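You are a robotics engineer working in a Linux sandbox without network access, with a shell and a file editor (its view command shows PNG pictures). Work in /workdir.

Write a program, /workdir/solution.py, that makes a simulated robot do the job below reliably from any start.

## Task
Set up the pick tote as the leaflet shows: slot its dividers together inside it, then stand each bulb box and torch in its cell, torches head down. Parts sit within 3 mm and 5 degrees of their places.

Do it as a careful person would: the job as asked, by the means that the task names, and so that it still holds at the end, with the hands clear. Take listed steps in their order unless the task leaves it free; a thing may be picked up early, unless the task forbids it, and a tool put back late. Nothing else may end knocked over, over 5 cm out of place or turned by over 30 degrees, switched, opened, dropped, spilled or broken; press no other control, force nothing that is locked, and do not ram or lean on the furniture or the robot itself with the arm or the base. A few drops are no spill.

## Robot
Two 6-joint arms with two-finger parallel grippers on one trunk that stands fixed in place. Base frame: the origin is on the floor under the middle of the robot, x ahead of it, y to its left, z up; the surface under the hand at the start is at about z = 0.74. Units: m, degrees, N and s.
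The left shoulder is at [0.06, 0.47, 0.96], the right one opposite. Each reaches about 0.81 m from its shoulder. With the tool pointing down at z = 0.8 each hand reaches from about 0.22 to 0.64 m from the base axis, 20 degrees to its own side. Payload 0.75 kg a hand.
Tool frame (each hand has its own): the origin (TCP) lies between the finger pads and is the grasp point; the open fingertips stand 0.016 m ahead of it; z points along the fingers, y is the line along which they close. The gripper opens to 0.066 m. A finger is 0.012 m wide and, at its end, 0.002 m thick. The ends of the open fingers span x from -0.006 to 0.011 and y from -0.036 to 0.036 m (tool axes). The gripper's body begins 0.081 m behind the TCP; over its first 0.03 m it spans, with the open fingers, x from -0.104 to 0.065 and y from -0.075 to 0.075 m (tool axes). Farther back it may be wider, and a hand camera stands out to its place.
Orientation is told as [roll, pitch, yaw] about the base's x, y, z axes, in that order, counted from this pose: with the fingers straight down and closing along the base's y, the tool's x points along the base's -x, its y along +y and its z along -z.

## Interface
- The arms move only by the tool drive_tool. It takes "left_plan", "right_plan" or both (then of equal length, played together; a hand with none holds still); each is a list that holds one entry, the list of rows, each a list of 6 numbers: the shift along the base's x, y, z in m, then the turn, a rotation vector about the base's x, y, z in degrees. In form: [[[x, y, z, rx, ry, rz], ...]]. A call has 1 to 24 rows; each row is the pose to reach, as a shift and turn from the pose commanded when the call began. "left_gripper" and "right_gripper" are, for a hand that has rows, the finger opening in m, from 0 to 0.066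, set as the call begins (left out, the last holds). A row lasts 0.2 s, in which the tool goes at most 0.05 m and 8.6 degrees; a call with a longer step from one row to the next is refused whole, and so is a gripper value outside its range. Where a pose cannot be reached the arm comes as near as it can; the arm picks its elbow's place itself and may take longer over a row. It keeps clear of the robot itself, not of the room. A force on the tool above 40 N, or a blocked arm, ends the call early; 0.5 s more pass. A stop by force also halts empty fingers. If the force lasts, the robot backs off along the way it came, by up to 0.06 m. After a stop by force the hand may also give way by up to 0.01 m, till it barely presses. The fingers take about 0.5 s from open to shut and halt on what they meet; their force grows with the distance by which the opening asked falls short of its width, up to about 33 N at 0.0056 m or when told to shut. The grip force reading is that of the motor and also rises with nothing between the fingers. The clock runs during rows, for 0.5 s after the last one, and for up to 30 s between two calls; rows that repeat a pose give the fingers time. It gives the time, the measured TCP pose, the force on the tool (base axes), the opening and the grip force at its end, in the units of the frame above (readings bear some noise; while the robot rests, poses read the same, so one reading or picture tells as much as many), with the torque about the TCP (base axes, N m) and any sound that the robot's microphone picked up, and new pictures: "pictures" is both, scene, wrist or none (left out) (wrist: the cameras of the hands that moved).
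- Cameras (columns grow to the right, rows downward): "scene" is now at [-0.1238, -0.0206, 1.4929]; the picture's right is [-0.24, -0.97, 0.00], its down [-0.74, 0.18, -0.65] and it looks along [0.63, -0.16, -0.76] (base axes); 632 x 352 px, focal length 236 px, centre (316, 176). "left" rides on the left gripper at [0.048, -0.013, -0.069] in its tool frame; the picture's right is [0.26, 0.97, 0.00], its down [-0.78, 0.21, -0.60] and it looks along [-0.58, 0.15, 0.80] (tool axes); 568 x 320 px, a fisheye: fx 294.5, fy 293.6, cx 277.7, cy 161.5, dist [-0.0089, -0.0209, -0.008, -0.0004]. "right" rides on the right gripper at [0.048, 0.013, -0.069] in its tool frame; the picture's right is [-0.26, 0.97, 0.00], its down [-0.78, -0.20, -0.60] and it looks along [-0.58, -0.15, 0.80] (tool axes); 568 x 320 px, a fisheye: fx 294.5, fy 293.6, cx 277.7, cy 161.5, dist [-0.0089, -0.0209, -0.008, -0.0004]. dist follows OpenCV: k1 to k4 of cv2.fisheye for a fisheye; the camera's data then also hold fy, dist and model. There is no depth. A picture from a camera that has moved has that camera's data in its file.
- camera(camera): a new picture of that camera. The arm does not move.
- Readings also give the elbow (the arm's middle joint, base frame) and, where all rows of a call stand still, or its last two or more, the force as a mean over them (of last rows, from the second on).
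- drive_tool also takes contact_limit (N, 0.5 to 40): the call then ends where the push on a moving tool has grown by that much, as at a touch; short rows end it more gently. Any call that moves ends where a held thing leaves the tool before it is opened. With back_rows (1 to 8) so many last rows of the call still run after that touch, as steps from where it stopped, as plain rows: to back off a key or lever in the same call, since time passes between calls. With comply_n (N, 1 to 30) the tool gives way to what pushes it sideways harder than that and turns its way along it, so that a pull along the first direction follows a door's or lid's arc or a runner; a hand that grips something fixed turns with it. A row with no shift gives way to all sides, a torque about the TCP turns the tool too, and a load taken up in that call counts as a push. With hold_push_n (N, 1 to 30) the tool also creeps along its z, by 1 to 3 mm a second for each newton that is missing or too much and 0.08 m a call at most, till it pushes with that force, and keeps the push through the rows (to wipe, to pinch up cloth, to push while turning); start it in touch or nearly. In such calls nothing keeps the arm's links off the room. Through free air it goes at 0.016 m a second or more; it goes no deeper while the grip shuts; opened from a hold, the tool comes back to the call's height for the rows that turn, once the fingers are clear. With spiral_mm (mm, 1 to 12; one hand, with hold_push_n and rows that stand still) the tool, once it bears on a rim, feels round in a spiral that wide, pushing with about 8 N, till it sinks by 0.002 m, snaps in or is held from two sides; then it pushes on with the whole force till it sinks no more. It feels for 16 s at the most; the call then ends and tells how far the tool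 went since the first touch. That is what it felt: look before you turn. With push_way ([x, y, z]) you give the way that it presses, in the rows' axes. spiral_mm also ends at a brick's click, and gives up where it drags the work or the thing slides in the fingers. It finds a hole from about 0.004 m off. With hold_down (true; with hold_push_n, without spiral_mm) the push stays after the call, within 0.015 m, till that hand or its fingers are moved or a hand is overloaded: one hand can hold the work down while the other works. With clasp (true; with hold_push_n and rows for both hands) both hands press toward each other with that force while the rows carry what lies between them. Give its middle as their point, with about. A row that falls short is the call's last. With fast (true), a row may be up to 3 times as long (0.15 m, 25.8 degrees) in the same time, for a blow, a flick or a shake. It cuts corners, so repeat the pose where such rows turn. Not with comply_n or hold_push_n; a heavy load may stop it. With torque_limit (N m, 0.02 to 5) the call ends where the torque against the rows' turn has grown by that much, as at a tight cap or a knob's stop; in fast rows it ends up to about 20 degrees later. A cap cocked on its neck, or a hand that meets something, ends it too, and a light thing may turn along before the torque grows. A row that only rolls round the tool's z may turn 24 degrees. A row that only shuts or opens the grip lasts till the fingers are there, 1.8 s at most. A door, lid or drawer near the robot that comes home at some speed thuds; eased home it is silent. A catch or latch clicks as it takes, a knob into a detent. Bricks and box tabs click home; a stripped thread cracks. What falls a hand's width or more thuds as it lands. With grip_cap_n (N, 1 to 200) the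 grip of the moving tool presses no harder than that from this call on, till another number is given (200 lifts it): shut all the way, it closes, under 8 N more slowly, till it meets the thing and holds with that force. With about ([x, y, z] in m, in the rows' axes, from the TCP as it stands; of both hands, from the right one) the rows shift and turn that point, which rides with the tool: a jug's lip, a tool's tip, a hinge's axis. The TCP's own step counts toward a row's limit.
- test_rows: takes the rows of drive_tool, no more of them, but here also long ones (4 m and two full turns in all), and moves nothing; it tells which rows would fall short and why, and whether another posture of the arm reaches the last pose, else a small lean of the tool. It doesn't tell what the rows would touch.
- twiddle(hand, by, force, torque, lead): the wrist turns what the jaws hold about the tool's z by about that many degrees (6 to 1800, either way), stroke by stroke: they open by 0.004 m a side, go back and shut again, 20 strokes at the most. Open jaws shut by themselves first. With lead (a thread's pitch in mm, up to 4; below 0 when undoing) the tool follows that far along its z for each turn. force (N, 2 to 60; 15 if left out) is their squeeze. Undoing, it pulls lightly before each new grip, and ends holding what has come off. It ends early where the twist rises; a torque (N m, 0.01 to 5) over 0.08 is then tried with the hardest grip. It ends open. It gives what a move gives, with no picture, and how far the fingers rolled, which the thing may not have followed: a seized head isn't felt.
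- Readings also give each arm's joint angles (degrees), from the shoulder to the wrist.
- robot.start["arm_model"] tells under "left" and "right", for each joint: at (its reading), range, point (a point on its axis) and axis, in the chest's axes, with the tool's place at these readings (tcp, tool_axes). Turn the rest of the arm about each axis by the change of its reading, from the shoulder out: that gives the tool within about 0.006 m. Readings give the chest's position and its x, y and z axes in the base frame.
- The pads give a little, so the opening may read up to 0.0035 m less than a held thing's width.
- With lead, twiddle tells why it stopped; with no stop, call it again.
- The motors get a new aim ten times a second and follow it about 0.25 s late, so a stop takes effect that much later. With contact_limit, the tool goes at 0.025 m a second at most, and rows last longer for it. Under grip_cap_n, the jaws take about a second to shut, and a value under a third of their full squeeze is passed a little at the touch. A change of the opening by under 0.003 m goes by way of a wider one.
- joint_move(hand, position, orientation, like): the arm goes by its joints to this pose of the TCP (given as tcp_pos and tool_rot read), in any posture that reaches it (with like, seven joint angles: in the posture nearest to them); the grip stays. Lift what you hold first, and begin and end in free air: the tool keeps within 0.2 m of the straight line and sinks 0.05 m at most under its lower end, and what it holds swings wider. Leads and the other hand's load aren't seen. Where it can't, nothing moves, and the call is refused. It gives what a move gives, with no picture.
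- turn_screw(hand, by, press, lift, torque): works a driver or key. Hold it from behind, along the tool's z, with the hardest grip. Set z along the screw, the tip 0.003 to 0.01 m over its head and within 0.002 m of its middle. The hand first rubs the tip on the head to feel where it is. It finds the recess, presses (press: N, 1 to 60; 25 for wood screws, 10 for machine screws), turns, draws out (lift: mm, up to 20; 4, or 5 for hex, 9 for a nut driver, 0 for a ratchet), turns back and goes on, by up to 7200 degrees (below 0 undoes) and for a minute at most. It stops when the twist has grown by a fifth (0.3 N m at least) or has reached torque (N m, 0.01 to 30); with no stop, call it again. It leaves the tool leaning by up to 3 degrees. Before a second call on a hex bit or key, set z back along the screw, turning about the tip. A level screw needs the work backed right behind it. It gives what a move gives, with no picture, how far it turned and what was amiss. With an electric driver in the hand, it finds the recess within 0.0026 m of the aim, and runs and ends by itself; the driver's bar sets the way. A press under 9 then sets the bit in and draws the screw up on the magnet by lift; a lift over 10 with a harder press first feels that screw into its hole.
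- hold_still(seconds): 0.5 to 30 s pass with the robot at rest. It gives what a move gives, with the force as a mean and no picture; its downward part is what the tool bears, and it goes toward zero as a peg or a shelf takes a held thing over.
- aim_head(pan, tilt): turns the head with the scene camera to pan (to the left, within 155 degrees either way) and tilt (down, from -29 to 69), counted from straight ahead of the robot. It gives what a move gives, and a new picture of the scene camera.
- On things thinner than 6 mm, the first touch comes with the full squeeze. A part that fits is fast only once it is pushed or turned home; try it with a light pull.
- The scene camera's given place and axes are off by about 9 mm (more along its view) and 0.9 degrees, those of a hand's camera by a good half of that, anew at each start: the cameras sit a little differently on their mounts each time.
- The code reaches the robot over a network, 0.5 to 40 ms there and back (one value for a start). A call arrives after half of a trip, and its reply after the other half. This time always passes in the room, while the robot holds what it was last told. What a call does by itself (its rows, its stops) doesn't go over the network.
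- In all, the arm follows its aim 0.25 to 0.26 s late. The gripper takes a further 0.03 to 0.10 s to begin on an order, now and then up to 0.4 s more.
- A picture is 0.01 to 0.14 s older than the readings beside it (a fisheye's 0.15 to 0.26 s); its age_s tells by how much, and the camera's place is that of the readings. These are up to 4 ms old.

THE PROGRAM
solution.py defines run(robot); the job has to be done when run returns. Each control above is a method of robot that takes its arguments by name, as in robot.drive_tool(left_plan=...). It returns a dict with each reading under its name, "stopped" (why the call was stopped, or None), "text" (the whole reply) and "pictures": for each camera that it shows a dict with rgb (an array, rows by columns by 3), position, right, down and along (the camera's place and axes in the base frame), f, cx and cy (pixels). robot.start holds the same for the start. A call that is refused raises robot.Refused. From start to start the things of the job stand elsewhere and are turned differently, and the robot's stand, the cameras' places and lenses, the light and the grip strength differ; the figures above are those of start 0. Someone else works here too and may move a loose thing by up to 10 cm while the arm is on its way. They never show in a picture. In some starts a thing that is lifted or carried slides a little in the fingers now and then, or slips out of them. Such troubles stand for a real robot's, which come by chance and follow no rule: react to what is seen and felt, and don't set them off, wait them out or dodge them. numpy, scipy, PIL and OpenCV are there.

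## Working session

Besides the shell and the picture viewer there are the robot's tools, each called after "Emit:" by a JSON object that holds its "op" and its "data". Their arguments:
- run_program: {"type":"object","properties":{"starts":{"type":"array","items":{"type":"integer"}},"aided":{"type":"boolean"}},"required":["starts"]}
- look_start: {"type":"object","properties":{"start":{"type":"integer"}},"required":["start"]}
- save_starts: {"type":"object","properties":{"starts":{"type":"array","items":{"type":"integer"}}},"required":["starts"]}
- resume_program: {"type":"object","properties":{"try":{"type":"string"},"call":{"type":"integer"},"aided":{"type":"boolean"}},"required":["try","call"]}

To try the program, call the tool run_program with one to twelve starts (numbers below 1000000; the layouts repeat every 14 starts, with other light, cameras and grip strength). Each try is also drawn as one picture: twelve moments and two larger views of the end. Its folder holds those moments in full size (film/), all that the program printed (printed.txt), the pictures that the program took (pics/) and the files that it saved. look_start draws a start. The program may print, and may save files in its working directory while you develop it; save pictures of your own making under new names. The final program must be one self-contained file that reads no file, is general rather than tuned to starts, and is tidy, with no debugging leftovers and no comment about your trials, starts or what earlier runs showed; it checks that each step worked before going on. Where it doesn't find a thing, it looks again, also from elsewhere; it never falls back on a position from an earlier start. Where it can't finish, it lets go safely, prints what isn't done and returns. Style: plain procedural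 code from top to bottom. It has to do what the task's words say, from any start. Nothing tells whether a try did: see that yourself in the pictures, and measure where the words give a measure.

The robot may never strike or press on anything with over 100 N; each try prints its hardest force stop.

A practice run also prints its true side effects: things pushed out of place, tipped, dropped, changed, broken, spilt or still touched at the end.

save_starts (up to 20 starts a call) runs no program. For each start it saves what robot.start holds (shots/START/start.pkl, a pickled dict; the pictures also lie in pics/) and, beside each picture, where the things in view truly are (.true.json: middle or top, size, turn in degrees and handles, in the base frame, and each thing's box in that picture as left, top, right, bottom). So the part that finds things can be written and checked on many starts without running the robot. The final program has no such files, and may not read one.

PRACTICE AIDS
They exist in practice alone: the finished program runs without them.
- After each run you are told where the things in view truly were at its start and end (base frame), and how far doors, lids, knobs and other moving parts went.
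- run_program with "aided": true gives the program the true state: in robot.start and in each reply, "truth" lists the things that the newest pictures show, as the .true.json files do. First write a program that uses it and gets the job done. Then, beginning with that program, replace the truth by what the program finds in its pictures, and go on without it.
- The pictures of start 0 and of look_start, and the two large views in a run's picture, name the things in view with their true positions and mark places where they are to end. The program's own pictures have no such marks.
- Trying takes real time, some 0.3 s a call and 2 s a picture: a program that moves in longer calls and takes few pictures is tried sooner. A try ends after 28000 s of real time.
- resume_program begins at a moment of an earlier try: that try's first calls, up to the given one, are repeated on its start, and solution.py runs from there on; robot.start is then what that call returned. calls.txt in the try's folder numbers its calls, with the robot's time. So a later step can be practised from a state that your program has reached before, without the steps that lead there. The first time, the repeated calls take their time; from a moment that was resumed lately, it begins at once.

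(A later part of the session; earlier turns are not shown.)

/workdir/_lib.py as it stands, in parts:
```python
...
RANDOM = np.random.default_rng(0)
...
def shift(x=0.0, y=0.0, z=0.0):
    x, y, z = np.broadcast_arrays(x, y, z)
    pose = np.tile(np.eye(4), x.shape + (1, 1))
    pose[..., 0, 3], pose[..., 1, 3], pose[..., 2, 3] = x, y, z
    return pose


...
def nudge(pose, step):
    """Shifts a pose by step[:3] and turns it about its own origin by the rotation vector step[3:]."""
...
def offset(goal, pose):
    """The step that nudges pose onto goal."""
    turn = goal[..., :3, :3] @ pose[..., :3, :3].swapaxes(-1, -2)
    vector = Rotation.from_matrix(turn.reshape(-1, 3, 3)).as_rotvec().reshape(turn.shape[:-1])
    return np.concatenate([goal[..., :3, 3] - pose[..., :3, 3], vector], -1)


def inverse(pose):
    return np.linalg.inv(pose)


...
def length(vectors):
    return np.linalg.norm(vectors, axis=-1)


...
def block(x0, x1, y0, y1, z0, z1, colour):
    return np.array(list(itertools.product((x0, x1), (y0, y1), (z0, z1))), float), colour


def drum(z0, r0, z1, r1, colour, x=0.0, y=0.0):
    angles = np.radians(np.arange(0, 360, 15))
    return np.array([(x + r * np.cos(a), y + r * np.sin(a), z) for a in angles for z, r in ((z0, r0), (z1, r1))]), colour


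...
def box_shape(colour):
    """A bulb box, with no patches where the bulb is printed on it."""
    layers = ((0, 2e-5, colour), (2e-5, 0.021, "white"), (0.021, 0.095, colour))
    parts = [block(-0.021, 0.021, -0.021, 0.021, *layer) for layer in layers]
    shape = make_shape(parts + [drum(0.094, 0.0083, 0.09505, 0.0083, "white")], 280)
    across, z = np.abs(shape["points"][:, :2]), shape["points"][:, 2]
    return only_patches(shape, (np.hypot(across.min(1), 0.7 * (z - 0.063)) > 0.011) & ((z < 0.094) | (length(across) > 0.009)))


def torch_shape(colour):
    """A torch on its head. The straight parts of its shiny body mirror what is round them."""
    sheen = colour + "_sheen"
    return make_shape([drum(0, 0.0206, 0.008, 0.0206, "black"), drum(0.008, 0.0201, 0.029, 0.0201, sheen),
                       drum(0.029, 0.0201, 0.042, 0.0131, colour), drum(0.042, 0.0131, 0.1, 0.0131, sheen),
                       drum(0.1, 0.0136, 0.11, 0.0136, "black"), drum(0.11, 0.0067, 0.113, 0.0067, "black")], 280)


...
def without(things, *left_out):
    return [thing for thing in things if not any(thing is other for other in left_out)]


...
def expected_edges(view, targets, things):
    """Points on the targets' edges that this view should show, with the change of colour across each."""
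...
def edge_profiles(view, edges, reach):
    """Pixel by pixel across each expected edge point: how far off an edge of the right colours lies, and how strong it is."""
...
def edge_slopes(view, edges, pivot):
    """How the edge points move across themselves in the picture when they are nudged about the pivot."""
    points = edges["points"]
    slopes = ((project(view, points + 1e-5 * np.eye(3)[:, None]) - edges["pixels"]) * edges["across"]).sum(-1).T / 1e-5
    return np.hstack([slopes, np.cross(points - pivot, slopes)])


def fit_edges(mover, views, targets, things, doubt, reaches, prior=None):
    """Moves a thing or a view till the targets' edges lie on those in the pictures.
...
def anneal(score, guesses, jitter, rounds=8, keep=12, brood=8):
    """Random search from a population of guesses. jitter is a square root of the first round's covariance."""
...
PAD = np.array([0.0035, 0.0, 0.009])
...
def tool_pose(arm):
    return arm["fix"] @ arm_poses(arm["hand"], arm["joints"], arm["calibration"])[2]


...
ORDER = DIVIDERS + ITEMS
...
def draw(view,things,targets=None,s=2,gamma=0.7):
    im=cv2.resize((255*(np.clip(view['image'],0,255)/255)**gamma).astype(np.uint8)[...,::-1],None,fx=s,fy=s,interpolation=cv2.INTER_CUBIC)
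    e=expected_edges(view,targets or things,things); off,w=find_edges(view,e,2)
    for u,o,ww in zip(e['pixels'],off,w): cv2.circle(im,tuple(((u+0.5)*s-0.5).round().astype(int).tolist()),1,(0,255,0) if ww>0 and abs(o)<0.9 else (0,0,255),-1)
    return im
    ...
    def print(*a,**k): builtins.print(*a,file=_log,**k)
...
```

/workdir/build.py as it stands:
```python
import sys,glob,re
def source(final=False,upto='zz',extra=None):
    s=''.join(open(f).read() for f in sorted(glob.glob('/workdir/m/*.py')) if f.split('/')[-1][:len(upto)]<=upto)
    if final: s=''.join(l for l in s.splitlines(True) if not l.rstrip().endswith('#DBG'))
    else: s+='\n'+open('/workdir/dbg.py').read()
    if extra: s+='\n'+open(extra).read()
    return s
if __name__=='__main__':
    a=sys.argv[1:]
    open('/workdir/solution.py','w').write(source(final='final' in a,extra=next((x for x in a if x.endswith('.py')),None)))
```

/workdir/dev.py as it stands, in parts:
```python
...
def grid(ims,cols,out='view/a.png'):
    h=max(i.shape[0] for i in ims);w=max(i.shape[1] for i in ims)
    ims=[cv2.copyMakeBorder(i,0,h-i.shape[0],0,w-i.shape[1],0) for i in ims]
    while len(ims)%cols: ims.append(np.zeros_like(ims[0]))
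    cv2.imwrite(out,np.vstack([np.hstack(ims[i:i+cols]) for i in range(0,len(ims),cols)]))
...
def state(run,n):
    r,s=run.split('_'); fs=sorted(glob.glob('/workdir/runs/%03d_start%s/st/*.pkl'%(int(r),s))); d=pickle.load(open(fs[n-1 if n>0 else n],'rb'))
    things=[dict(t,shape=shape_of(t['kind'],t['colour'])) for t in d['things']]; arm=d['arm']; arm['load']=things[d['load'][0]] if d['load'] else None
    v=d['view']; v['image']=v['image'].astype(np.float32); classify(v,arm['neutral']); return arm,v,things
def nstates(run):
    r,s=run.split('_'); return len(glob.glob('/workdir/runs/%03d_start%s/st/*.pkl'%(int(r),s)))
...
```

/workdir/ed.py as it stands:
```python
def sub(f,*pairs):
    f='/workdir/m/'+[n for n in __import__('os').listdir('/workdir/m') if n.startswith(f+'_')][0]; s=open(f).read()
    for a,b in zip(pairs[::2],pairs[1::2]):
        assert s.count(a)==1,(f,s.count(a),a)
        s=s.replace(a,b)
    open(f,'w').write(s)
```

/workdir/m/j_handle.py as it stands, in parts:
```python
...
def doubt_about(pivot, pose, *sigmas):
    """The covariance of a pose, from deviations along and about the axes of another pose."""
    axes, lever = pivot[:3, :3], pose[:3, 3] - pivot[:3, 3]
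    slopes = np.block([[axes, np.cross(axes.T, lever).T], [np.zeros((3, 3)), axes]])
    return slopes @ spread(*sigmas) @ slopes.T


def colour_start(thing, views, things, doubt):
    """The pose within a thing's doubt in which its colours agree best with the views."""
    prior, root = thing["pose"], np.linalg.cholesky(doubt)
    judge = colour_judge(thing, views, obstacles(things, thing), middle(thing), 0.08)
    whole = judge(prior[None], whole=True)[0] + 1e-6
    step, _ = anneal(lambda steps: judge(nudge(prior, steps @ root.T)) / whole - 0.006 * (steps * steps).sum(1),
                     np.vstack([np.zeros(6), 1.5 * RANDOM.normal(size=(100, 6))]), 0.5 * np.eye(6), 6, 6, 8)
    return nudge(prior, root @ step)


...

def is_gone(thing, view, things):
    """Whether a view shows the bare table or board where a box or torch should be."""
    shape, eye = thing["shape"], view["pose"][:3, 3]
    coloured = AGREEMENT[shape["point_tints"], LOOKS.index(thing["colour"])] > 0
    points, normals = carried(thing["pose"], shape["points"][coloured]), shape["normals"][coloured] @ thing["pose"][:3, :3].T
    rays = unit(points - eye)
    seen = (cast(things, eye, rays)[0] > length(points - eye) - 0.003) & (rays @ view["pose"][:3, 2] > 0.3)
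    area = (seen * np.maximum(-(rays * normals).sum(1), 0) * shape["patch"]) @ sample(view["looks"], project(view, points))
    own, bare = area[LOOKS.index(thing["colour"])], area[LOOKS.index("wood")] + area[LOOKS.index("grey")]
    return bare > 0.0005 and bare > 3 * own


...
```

```bash
cd /workdir && cat > e2.py <<'EOF'
from ed import sub
sub('b','drum(0.094, 0.0083, 0.09505, 0.0083, "white")','drum(0.094, 0.0088, 0.0951, 0.0088, "white")',
'''[drum(0, 0.0206, 0.008, 0.0206, "black"), drum(0.008, 0.0201, 0.029, 0.0201, sheen),
                       drum(0.029, 0.0201, 0.042, 0.0131, colour), drum(0.042, 0.0131, 0.1, 0.0131, sheen),
                       drum(0.1, 0.0136, 0.11, 0.0136, "black"), drum(0.11, 0.0067, 0.113, 0.0067, "black")]''',
'''[drum(0, 0.0205, 0.008, 0.0205, "black"), drum(0.008, 0.02, 0.0285, 0.02, sheen),
                       drum(0.0285, 0.02, 0.0424, 0.0133, colour), drum(0.0424, 0.0133, 0.1, 0.0133, sheen),
                       drum(0.1, 0.0139, 0.11, 0.0136, "black"), drum(0.11, 0.0069, 0.113, 0.0065, "black")]''')
s=open('m/j_handle.py').read()
a=s.index('def colour_start'); b=s.index('def is_gone')
s=s[:a]+'''def best_match(thing, views, things, root, reach=36):
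    """The pose near a thing's own that puts most of its edges on edges in the views. root is a square root of its doubt."""
    edges = [expected_edges(view, [thing], things) for view in views]
    found = np.vstack([np.minimum(edge_profiles(view, e, reach)[1] / (0.6 * e["contrast"][:, None]), 1) for view, e in zip(views, edges)])
    slopes = np.vstack([edge_slopes(view, e, thing["pose"][:3, 3]) for view, e in zip(views, edges)]) @ root
    steps, rows = 1.2 * RANDOM.normal(size=(2000, 6)), np.arange(len(found))
    for width, jitter in ((7, 0.5), (3, 0.15)):
        near = cv2.blur(cv2.dilate(found, np.ones((1, width))), (width, 1))
        steps = anneal(lambda steps: near[rows, np.clip(steps @ slopes.T + reach + 0.5, 0, 2 * reach).astype(int)].mean(1)
                       - 0.004 * (steps * steps).sum(1), steps, jitter * np.eye(6), 7, 20, 12)[0][None]
    return nudge(thing["pose"], root @ steps[0])


def track(thing, views, things, doubt):
    """Fits a thing anew: close to where it was, or, where that fits clearly better, anywhere within its doubt.

    Returns the share of its edges that agree, or None if too few of them are in view.
    """
    prior, root = thing["pose"], np.linalg.cholesky(doubt)
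    agree, expected, _ = fit_edges(thing, views, [thing], things, doubt / 36, (3, 2, 2))
    print("      track", thing["colour"], "%d/%d" % (agree, expected), (offset(thing["pose"], prior) * U).round(1))  #DBG
    if expected < 30:
        thing["pose"] = prior
        return None
    fits = [(agree / expected + 0.08, agree / expected, thing["pose"])]
    while len(fits) < 4 and max(fit[1] for fit in fits) < 0.7:
        thing["pose"] = best_match(dict(thing, pose=prior), views, without(things, thing), root) if len(fits) < 3 else max(fits, key=lambda fit: fit[0])[2]
        agree, expected, _ = fit_edges(thing, views, [thing], things, doubt, (5, 3, 2, 2), prior)
        print("      wide ", thing["colour"], "%d/%d" % (agree, expected), (offset(thing["pose"], prior) * U).round(1))  #DBG
        fits.append((agree / (expected + 5) - 0.02 * length(np.linalg.solve(root, offset(thing["pose"], prior))), agree / (expected + 5), thing["pose"]))
    _, share, pose = max(fits, key=lambda fit: fit[0])
    thing["pose"] = pose if share > 0.3 else prior
    return share


'''+s[b:]
s=s.replace('''best_match(dict(thing, pose=prior), views, without(things, thing), root) if len(fits) < 3 else max(fits, key=lambda fit: fit[0])[2]''','''prior
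        thing["pose"] = best_match(thing, views, things, root)''').replace('while len(fits) < 4','while len(fits) < 3')
open('m/j_handle.py','w').write(s)
EOF
python3 e2.py; cat > t17.py <<'EOF'
from dev import *
L.print=lambda *a,**k:None
# replay in-hand tracking: deviation from the pre-grasp estimate per look; also recovery from a random slide
rng=np.random.default_rng(1); pad=shift(*PAD); rec=[]; t0=time.time(); nn=0
for run in sys.argv[1:]:
    ih=None; out=[]
    for k in range(1,nstates(run)+1):
        arm,v,T=state(run,k); th=arm['load']
        if th is None:
            if out: print(run,' '.join(out))
            ih=None; out=[]; continue
        tool=tool_pose(arm)
        if ih is None: ih=first=arm['in_hand']; out=['%d %s'%(k,th['kind'])]
        th['pose']=tool@ih; D=lambda: doubt_about(tool@pad,th['pose'],3,1,3,2,5,2)
        s=track(th,[v],T,D()) or 0; ih=inverse(tool)@th['pose']; o=offset(ih@inverse(first)@pad,pad)*U; nn+=1
        out.append('%d[%.1f %.1f r%.1f]'%(s*100,o[0],o[2],o[4]))
        good=th['pose']; step=rng.normal(size=6)*[3,0,3,0,5,0]/U
        th['pose']=tool@nudge(pad,step)@inverse(pad)@ih; s2=track(th,[v],T,D()) or 0
        rec.append((th['kind'],length(th['pose'][:3,3]-good[:3,3])*1e3,s2))
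for kind in ORDER:
    e=np.array([r[1] for r in rec if r[0]==kind]); print(kind,len(e),'recover err >1.5mm: %.2f  >3mm %.2f'%((e>1.5).mean(),(e>3).mean()))
print('time per track',(time.time()-t0)/nn/2)
EOF
(OMP_NUM_THREADS=1 python3 t17.py 15_13 > /tmp/o1 &  sleep 3; OMP_NUM_THREADS=1 python3 t17.py 15_1 > /tmp/o2; wait); cut -c1-200 /tmp/o1 /tmp/o2
```

```text
15_13 3 long 91[-0.1 0.1 r0.1] 85[-0.0 0.1 r0.1] 87[0.1 0.2 r0.0] 86[0.1 0.2 r0.0] 90[0.2 0.2 r0.2] 89[0.2 0.3 r0.3] 89[0.1 0.1 r0.8] 88[0.1 0.2 r0.9]
15_13 14 short 86[0.0 -0.1 r0.1] 76[0.0 -0.0 r0.0] 75[0.0 -0.0 r-0.0] 74[-0.0 -0.0 r-0.1] 75[-0.0 0.0 r-0.1]
15_13 22 short 0[-0.0 -0.0 r-0.0] 83[0.3 -0.1 r-0.1] 96[0.3 -0.2 r-0.1] 95[0.3 -0.2 r-0.1] 0[0.3 -0.2 r-0.1]
15_13 30 short 90[0.1 -0.2 r-0.2] 86[0.3 -0.3 r0.0] 88[0.4 -0.3 r0.1] 87[0.3 -0.3 r0.2] 87[0.4 -0.3 r0.2] 92[0.3 -0.4 r0.4] 84[0.3 -0.3 r0.3] 93[0.4 -0.3 r0.3] 80[0.4 -0.3 r0.2] 0[0.4 -0.3 r0.2]
15_13 43 short 95[0.3 0.2 r-0.3] 100[0.5 0.3 r-0.2] 100[0.5 0.3 r-0.2] 100[0.5 0.3 r-0.2] 100[0.5 0.3 r-0.1]
15_13 51 box 98[-0.4 -0.3 r-0.1] 98[-0.4 -0.3 r-0.1] 91[-0.4 -0.3 r-0.1] 80[-0.4 -0.3 r-0.2] 72[-0.5 -0.3 r-0.3]
15_13 59 box 98[-1.0 0.2 r0.1] 89[-0.9 0.4 r0.1] 94[-1.0 0.6 r-0.1] 98[-1.0 0.7 r-0.1] 95[-1.0 0.6 r0.0]
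15_13 67 box 99[0.2 0.1 r0.4] 91[-0.4 2.0 r2.9] 83[-0.5 2.1 r3.1] 97[-0.3 2.0 r3.3] 86[-0.4 2.0 r3.4]
15_13 75 box 95[-0.1 0.8 r0.2] 94[-1.0 3.3 r1.2] 87[-1.1 3.5 r1.1] 91[-1.2 3.4 r1.0] 95[-1.2 3.4 r0.9]
15_13 83 box 74[-0.5 0.3 r0.3] 75[0.7 3.6 r4.8] 63[0.7 3.7 r4.8] 75[0.7 4.0 r5.0] 72[0.4 3.9 r4.1]
15_13 91 box 98[-0.3 0.5 r0.2] 92[-0.4 0.6 r0.1] 68[-0.4 0.6 r0.1] 88[-0.3 0.6 r0.1] 72[-0.2 0.5 r0.3] 80[-0.1 0.4 r0.3] 77[-0.0 0.4 r0.5] 76[-0.0 0.3 r0.5] 75[-0.2 0.5 r0.2]
15_13 103 torch 57[0.7 -0.0 r-0.1] 73[0.9 -0.3 r-0.2] 73[0.9 -0.4 r-0.2] 72[1.0 -0.4 r-0.2] 72[1.0 -0.4 r-0.2]
15_13 111 torch 68[-0.5 -0.1 r-0.9] 81[-0.4 -0.0 r-0.9] 70[-0.4 -0.1 r-1.0] 62[-0.4 -0.1 r-1.1] 57[-0.2 -0.2 r-1.4]
15_13 119 torch 78[0.9 0.2 r0.5] 73[1.0 0.1 r0.4] 75[1.0 0.1 r0.5] 74[1.1 0.0 r0.6] 75[1.1 0.0 r0.5] 79[1.0 0.0 r0.6] 77[1.0 -0.0 r0.5]
15_13 129 torch 78[0.4 0.8 r-0.2] 77[0.8 1.0 r1.5] 75[0.7 1.2 r1.7] 75[0.6 1.4 r1.6] 75[0.6 1.5 r1.7] 75[0.6 1.6 r1.7] 71[0.6 1.6 r1.8] 72[0.5 1.8 r1.7]
15_13 140 torch 86[-0.0 0.3 r0.1] 86[-0.1 0.3 r0.1] 79[-0.1 0.3 r0.1] 72[-0.1 0.3 r0.1] 83[-0.2 0.4 r0.3]
long 8 recover err >1.5mm: 0.75  >3mm 0.38
short 25 recover err >1.5mm: 0.92  >3mm 0.64
box 34 recover err >1.5mm: 0.29  >3mm 0.24
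torch 30 recover err >1.5mm: 0.33  >3mm 0.10
time per track 0.09929918628378012
15_1 3 long 86[-0.4 -0.0 r-0.2] 88[-0.4 0.0 r-0.1] 90[-0.4 0.0 r-0.2] 88[-0.4 0.0 r-0.2] 93[-0.4 -0.0 r-0.4]
15_1 11 short 0[-0.0 -0.0 r0.0] 84[0.0 -0.0 r-0.1] 88[-0.1 0.0 r-0.2] 88[-0.1 0.0 r-0.2] 83[-0.2 0.0 r-0.2] 0[-0.2 0.0 r-0.2]
15_1 20 short 82[0.0 0.1 r0.2] 74[0.3 0.1 r0.3] 79[0.5 0.1 r0.6] 87[0.6 0.1 r0.8] 0[0.6 0.1 r0.8]
15_1 28 short 33[-0.0 0.0 r0.0] 86[-0.3 -0.1 r0.3] 98[-0.4 -0.1 r0.2] 100[-0.4 -0.1 r0.2] 97[-0.4 -0.1 r0.1] 100[-0.4 -0.1 r0.1]
15_1 37 box 96[0.1 -0.4 r-0.4] 95[0.2 -0.3 r-0.6] 97[0.3 -0.4 r-0.6] 98[0.3 -0.4 r-0.6] 94[0.3 -0.5 r-0.6]
15_1 45 box 97[0.2 -0.0 r0.3] 94[-0.0 0.2 r0.4] 89[0.1 0.1 r0.3] 87[0.1 0.1 r0.4] 92[0.1 0.0 r0.4] 89[0.1 0.1 r0.5] 89[0.2 0.0 r0.5]
15_1 55 box 81[-0.3 -0.4 r0.2] 85[-0.3 -0.4 r0.3] 79[-0.3 -0.4 r0.3] 79[-0.3 -0.3 r0.3] 70[-0.3 -0.4 r0.3]
15_1 63 box 94[-0.0 3.2 r0.3] 96[-0.0 3.2 r0.2] 81[0.0 3.1 r0.2] 88[0.0 3.1 r0.1] 88[0.4 2.6 r0.8] 89[0.3 2.8 r0.4] 88[0.4 2.7 r0.6] 86[0.2 2.9 r0.3]
15_1 74 torch 46[-1.0 -0.1 r1.1] 60[-0.8 -0.5 r1.3] 61[-0.7 -0.9 r1.5] 59[-0.5 -1.1 r1.6] 56[-0.5 -1.2 r1.7]
15_1 82 torch 67[0.2 1.2 r-2.2] 83[0.3 1.7 r-0.5] 78[0.4 1.6 r-0.4] 76[0.4 1.6 r-0.4] 72[0.4 1.7 r-0.4] 77[0.5 1.5 r-0.5] 78[0.6 1.5 r-0.5]
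15_1 92 torch 84[0.1 -0.5 r0.2] 86[0.1 -0.6 r0.1] 82[0.2 -0.6 r0.3] 74[0.3 -0.6 r0.4] 77[0.1 -0.5 r0.2] 76[0.2 -0.5 r0.3]
15_1 101 torch 88[-0.0 0.1 r0.2] 85[-0.1 0.2 r0.2] 80[-0.1 0.2 r0.2] 76[-0.1 0.1 r0.2] 85[-0.1 0.0 r0.2] 83[-0.1 0.0 r0.2]
15_1 110 torch 91[0.1 0.3 r0.0] 81[0.1 0.3 r0.0] 80[0.1 0.3 r0.1] 79[0.1 0.3 r0.1] 79[0.2 0.2 r0.1]
15_1 118 torch 83[0.2 0.4 r0.2] 84[0.2 0.5 r0.2] 89[0.2 0.5 r0.3] 84[0.2 0.5 r0.3] 84[0.2 0.5 r0.3]
15_1 129 box 97[0.2 0.3 r0.4] 97[0.2 0.3 r0.5] 80[0.3 0.3 r0.4] 92[0.3 0.2 r0.4] 76[0.5 0.1 r0.5]
long 5 recover err >1.5mm: 1.00  >3mm 0.60
short 17 recover err >1.5mm: 0.94  >3mm 0.65
box 30 recover err >1.5mm: 0.23  >3mm 0.13
torch 34 recover err >1.5mm: 0.06  >3mm 0.00
time per track 0.10660105389217998
```

```bash
cd /workdir && cat > e2.py <<'EOF'
s=open('m/j_handle.py').read()
a=s.index('def track'); b=s.index('def is_gone')
s=s[:a]+'''def track(thing, views, things, doubt):
    """Fits a thing anew: close to where it was, or, where that fits clearly better, anywhere within its doubt.

    Returns the share of its edges that agree, or None if too few of them are in view.
    """
    prior, root = thing["pose"], np.linalg.cholesky(doubt)
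    best, merit, share, seen = prior, -1, 0, 0
    for attempt in range(6):
        if attempt > 1:
            thing["pose"] = prior if attempt == 2 else nudge(prior, root @ RANDOM.normal(size=6))
            thing["pose"] = best_match(thing, views, things, root)
        if attempt == 0:
            agree, expected, _ = fit_edges(thing, views, [thing], things, doubt / 36, (3, 2, 2))
        else:
            agree, expected, _ = fit_edges(thing, views, [thing], things, doubt, (12, 7, 4, 2, 2) if attempt == 1 else (6, 3, 2, 2), prior)
        print("      track", thing["colour"], "%d/%d" % (agree, expected), (offset(thing["pose"], prior) * U).round(1))  #DBG
        value = agree / (expected + 5) - 0.015 * length(np.linalg.solve(root, offset(thing["pose"], prior))) - 0.025 * (attempt > 0)
        if value > merit:
            best, merit, share, seen = thing["pose"], value, agree / (expected + 5), expected
        if seen < 20 or (attempt and share > (0.85 if attempt == 1 else 0.65)):
            break
    thing["pose"] = best if share > 0.3 and seen >= 20 else prior
    return share if seen >= 20 else None


'''+s[b:]
s=s.replace('''    steps, rows = 1.2 * RANDOM.normal(size=(2000, 6)), np.arange(len(found))
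''','''    steps, rows = 1.2 * RANDOM.normal(size=(2000, 6)), np.arange(len(found))
    if not len(rows):
        return thing["pose"]
''')
open('m/j_handle.py','w').write(s)
EOF
python3 e2.py; (OMP_NUM_THREADS=1 python3 t17.py 15_13 15_5 > /tmp/o1 &  sleep 3; OMP_NUM_THREADS=1 python3 t17.py 15_1 15_12 > /tmp/o2; wait); cut -c1-170 /tmp/o1 | sed 's/-0.0/0/g; s/0\././g' | grep -v "^15_13 .* \(box\|torch\)"; tail -5 /tmp/o2
```

```text
15_13 3 long 88[-.1 .1 r.1] 88[.7 .3 r.6] 89[.6 .3 r.4] 88[.6 .4 r.3] 88[.3 .2 r.5] 85[.3 .3 r.5] 88[.1 .1 r.9] 86[.1 .2 r1.0]
15_13 14 short 89[.4 .5 r.3] 75[.4 .5 r.3] 72[.4 .5 r.3] 76[.9 1.2 r.3] 75[.8 1.2 r.3]
15_13 22 short 51[.0 -.1 r.1] 86[-.1 -.6 r.3] 92[.2 -.3 r-.1] 91[.3 -.3 r-.1] 0[.3 -.3 r-.1]
15_13 30 short 84[.1 -.2 r-.2] 82[.3 -.3 r.0] 83[.4 -.3 r.1] 83[.3 -.3 r.2] 83[.4 -.3 r.2] 88[.3 -.4 r.4] 80[.3 -.3 r.3] 88[.4 -.3 r.3] 75[.4 -.
15_13 43 short 85[.3 .2 r-.3] 95[.5 .3 r-.2] 95[.5 .3 r-.2] 94[.5 .3 r-.2] 92[.5 .3 r-.1]
15_5 3 long 91[-.7 1.1 r-1.2] 88[-.7 1.1 r-1.1] 90[-.9 .9 r-.2] 90[-.8 .9 r-.2] 91[-.8 .8 r-.2]
15_5 11 short 0[0 .0 r0] 83[.1 .0 r.2] 87[.2 .0 r.2] 87[.2 .0 r.2] 82[.2 .0 r.2] 0[.2 .0 r.2]
15_5 20 short 44[.0 0 r.0] 88[-.3 -.2 r.4] 93[-.4 -.2 r.3] 89[-.4 -.2 r.1] 0[-.4 -.2 r.1]
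15_5 28 short 94[.0 0 r0] 85[.1 -.1 r.0] 86[.2 -.1 r.2] 81[.3 -.1 r.4] 81[.3 -.2 r.4]
15_5 36 box 79[-1.5 .6 r.4] 83[-1.8 1.4 r.5] 83[-1.8 1.2 r.5] 82[-1.7 1.1 r.4] 80[-1.8 1.3 r.5] 62[-1.7 1.4 r.8]
15_5 45 box 97[-1.2 .6 r-.2] 80[-1.0 .4 r-.1] 78[-.9 .3 r-.1] 95[-.9 .3 r-.1] 89[-.7 -.3 r-1.0] 78[-.9 .3 r.0] 86[-.9 .2 r-.3] 89[-.9 .1 r-.2] 88[-.
15_5 57 box 98[.3 -1.0 r.0] 91[.2 -1.2 r-.4] 91[.3 -.9 r-.3] 88[.1 -.7 r-.3] 87[0 -.5 r-.4]
15_5 65 box 90[-.5 .3 r.2] 90[-.5 .3 r.2] 89[-.4 .3 r.2] 90[-.5 .3 r.2] 66[-.5 .3 r.3] 85[-.5 .4 r.2] 66[-.5 .4 r.2] 86[-.5 .4 r.2] 86[-.1 .0 r0
15_5 77 box 95[-.3 .7 r.3] 95[-.4 .8 r.4] 75[-.4 .8 r.3] 75[-.3 .7 r.3] 64[-.3 .6 r0] 84[-.2 .6 r0] 84[-.2 .5 r.0] 84[-.2 .5 r.0] 65[-.3 .5 
15_5 89 box 86[-2.3 .4 r.4] 88[-2.4 .5 r.4] 85[-2.5 .7 r.5] 85[-2.5 .8 r.5] 70[-2.5 .7 r.5]
15_5 97 box 93[.1 -.4 r.1] 94[.1 -.4 r.1] 85[.3 -.6 r0] 90[.3 -.5 r0] 70[.3 -.6 r-.2]
15_5 105 box 96[.1 .4 r.3] 95[.1 .5 r.3] 77[.1 .4 r.3] 89[.2 .4 r.3] 84[.8 -.3 r1.1] 83[.6 -.1 r.8]
15_5 114 torch 66[-.3 -2.2 r-1.8] 81[.5 -1.4 r-.3] 78[.3 -1.2 r-.3] 77[.3 -1.3 r-.4] 75[.3 -1.2 r-.4] 76[.5 -1.5 r-.3] 75[.9 -1.9 r-.1]
15_5 124 torch 71[.3 .1 r.1] 85[.3 .2 r.2] 78[.4 .2 r.2] 76[.4 .3 r.3] 65[.5 .2 r.5] 66[.5 .1 r.3]
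15_5 133 torch 85[-1.3 .1 r.3] 79[-1.2 -.2 r.3] 76[-1.1 -.1 r.3] 78[-1.1 -.1 r.3] 74[-1.2 -.1 r.3] 73[-1.2 0 r.3] 74[-1.2 -.1 r.3] 73[-1.2 -.1 r.3]
15_5 144 torch 87[0 -.2 r.1] 78[0 -.2 r.1] 79[.0 -.2 r.1] 73[.0 -.2 r.1] 80[.1 -.5 r0]
15_5 152 torch 84[.1 .1 r.0] 74[.1 .2 r.0] 75[.1 .2 r.1] 67[.1 .2 r.1] 73[.1 .2 r.0] 73[.1 .2 r.0]
15_5 164 box 95[-.9 .2 r.3] 96[-.9 .3 r.4] 81[-.9 .3 r.3] 88[-.8 .2 r.3] 76[-.7 .1 r.3] 91[-.7 .1 r.3] 89[-.5 -.1 r.8] 90[-.6 .0 r.5] 82[-.7 .1 
15_5 176 box 96[-.1 .8 r.4] 95[-.1 .9 r.4] 79[0 .8 r.3] 79[.0 .7 r.3] 67[.1 .7 r.3]
long 13 recover err >1.5mm: .62  >3mm .54
short 41 recover err >1.5mm: .83  >3mm .54
box 102 recover err >1.5mm: .12  >3mm .07
torch 62 recover err >1.5mm: .03  >3mm .03
time per track .1796082345717544
long 10 recover err >1.5mm: 0.70  >3mm 0.50
short 32 recover err >1.5mm: 0.78  >3mm 0.38
box 51 recover err >1.5mm: 0.33  >3mm 0.12
torch 66 recover err >1.5mm: 0.09  >3mm 0.02
time per track 0.20030858156816014
```

```bash
cd /workdir && cat > t18.py <<'EOF'
from dev import *
L.print=lambda *a,**k:None
ims=[]
for a in sys.argv[1:]:
    run,n=a.split(':')[:2]; arm,v,T=state(run,int(n)); th=arm['load']; pad=tool_pose(arm)@shift(*PAD)
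    D=doubt_about(pad,th['pose'],3,1,3,2,5,2); track(th,[v],T,D)
    a,e,W=fit_edges(th,[v],[th],T,D/36,(2,))
    A=np.block([[pad[:3,:3],np.cross(pad[:3,:3].T,th['pose'][:3,3]-pad[:3,3]).T],[np.zeros((3,3)),pad[:3,:3]]])
    C=inverse(A.T@(W+inverse(D))@A); print(a,e,np.sqrt(np.diag(C))*U)
    ims.append(draw(v,T,[th],s=2,gamma=0.7)[:,250:850])
grid(ims,3)
EOF
OMP_NUM_THREADS=1 python3 t18.py 15_13:3 15_13:5 15_13:15 15_13:24 15_13:32 15_13:45
```

```text
132 145 [0.64 0.38 1.79 0.25 1.44 0.42]
133 147 [0.74 0.4  1.89 0.27 2.72 0.57]
87 114 [2.96 0.38 2.32 1.86 4.17 0.69]
98 101 [0.52 0.44 1.89 0.31 1.02 0.36]
81 90 [0.92 0.34 2.49 0.27 2.01 0.39]
93 93 [0.49 0.44 2.02 0.3  0.6  0.5 ]
```

View /workdir/view/a.png

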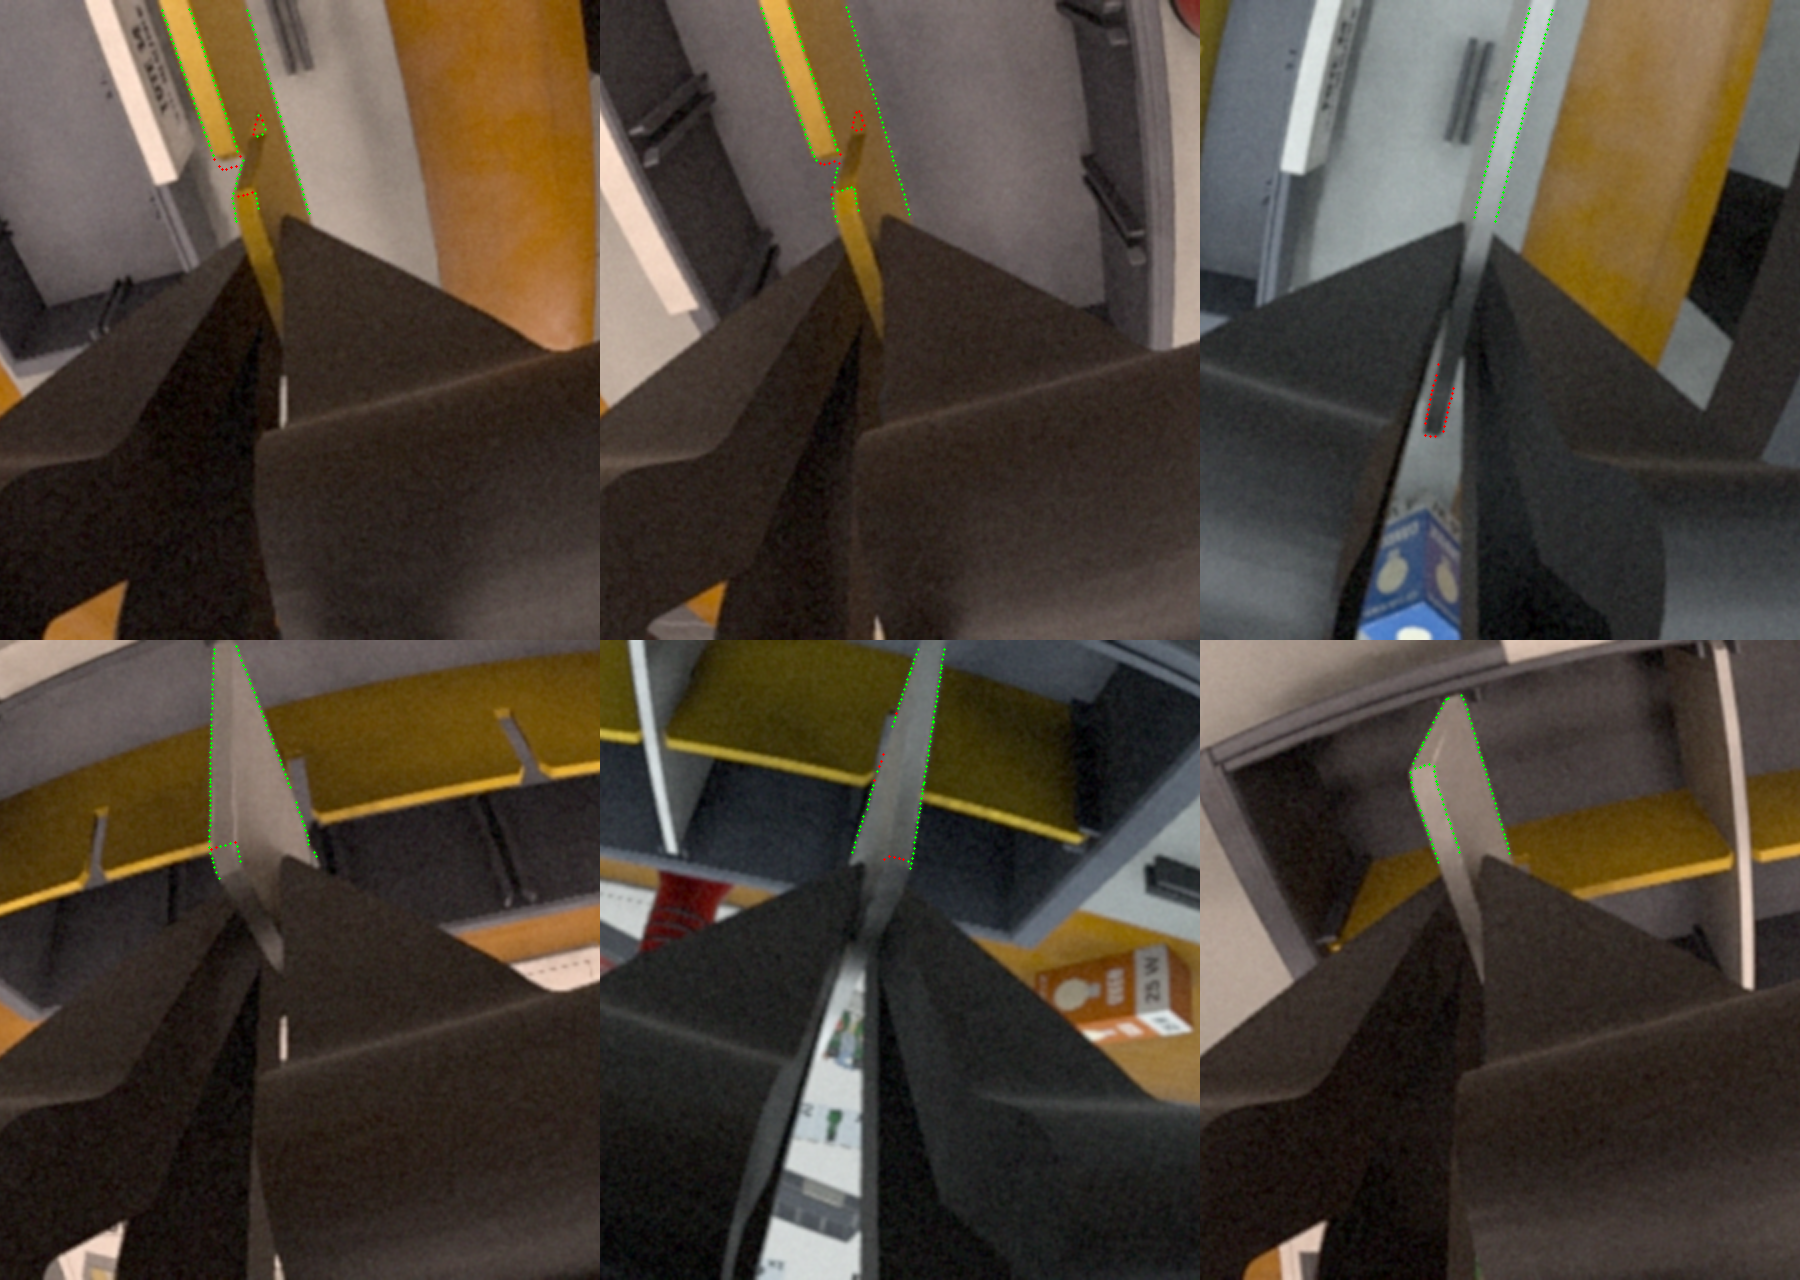

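```bash
cd /workdir && cat > t19.py <<'EOF'
from dev import *
P=L.print; log=[]
L.print=lambda *a,**k: log.append(' '.join(map(str,a)))
rng=np.random.default_rng(1); pad=shift(*PAD); ims=[]; tot=0;bad=0
for run in sys.argv[1:]:
    ih=None; idx=0
    for k in range(1,nstates(run)+1):
        arm,v,T=state(run,k); th=arm['load']
        if th is None or th['kind']!='box': ih=None; idx=0; continue
        idx+=1
        if idx>3: continue
        tool=tool_pose(arm)
        if ih is None: ih=arm['in_hand']
        th['pose']=tool@ih; D=lambda: doubt_about(tool@pad,th['pose'],3,1,3,2,5,2)
        s=track(th,[v],T,D()) or 0; ih=inverse(tool)@th['pose']; good=th['pose']
        for rep in range(2):
            step=rng.normal(size=6)*[2,0,3,0,4,0]/U; log.clear()
            th['pose']=tool@nudge(pad,step)@inverse(pad)@ih; s2=track(th,[v],T,D()) or 0; tot+=1
            o=offset(inverse(tool)@th['pose']@inverse(ih)@pad,pad)*U
            if length(th['pose'][:3,3]-good[:3,3])>0.002:
                bad+=1; print(run,k,idx,'%.2f %.2f'%(s,s2),(step*U)[[0,2,4]].round(1),o[[0,2,4]].round(1),[l.split()[2] for l in log]); ims.append(draw(v,T,[th],s=2)[:,250:850])
print(bad,tot); grid([cv2.resize(i,None,fx=.7,fy=.7) for i in ims[:8]],4)
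EOF
OMP_NUM_THREADS=1 python3 t19.py 15_1 15_12 15_13 15_0
```

```text
Traceback (most recent call last):
  File "/workdir/t19.py", line 2, in <module>
    P=L.print; log=[]
      ^^^^^^^
AttributeError: module '_lib' has no attribute 'print'
```

```bash
cd /workdir && sed -i 's/^P=L.print; log/log/' t19.py && OMP_NUM_THREADS=1 python3 t19.py 15_1 15_12 15_13 15_0
```

```text
15_1 38 2 0.93 0.82 [-1.6  0.   5.2] [-0.9 -0.1  2.4] ['92/129', '161/191', '160/190']
15_1 47 3 0.88 0.66 [ 0.5 -4.9  4.9] [ 1.4 -1.6  3.9] ['102/376', '251/379', '244/367']
15_1 57 3 0.78 0.64 [-0.3 -4.3 -2.6] [-1.1  0.1 -2.3] ['148/368', '231/356', '209/359', '231/354', '225/359', '152/356']
15_12 35 1 0.98 0.98 [ 1.  -2.8  3.5] [-0.  -0.4 -1.8] ['87/233', '222/222']
15_12 35 1 0.98 0.97 [-1.6 -4.7 -1.8] [-0.1 -0.5 -2.2] ['20/228', '223/224']
15_12 36 2 0.85 0.84 [1.9 0.1 4.4] [0.2 0.6 3.4] ['154/229', '196/229', '196/229']
15_12 36 2 0.85 0.84 [ 1.1  5.5 -4.3] [0.1 0.5 2.6] ['5/218', '198/230', '198/230']
15_12 43 1 0.84 0.85 [-0.9 -1.  -1.2] [-0.1 -0.3 -1.8] ['191/221', '189/220', '190/220']
15_12 43 1 0.84 0.82 [-0.6 -2.  -5.1] [-0.1 -1.2 -5.2] ['182/216', '191/220', '190/220']
15_12 62 3 0.80 0.69 [-1.3 -1.1 -5.6] [ 3.9 -2.6  5.5] ['144/364', '159/363', '198/283']
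15_13 84 2 0.89 0.76 [-0.5  3.  10.2] [ 2.1 -1.7  4.1] ['39/368', '221/287', '221/286']
15_13 93 3 0.67 0.59 [-3.  -3.9 -2.3] [-1.9  1.1 -2.9] ['82/356', '172/352', '213/353', '215/357', '218/360', '206/354']
15_0 55 2 0.96 0.94 [-2.1 -9.2 -1.3] [-0.1 -0.3 -1.5] ['13/264', '35/254', '246/256']
15_0 55 2 0.96 0.94 [-3.  -1.6  1.5] [-0.1 -0.2 -1.1] ['37/257', '248/259']
15_0 56 3 0.90 0.85 [-1.7  5.7  1.2] [0.2 1.2 2.9] ['76/245', '202/232']
15_0 56 3 0.90 0.94 [-0.  -4.2  8.7] [ 0.4 -0.3  0.5] ['22/273', '246/258']
15_0 64 3 0.87 0.90 [ 0.1 -2.2 -7.1] [-0.2  0.1 -1.1] ['176/247', '218/238']
15_0 72 1 0.97 0.97 [-0.8 -4.3  4.1] [ 0.2 -0.1  0.9] ['30/245', '239/242']
18 120
```

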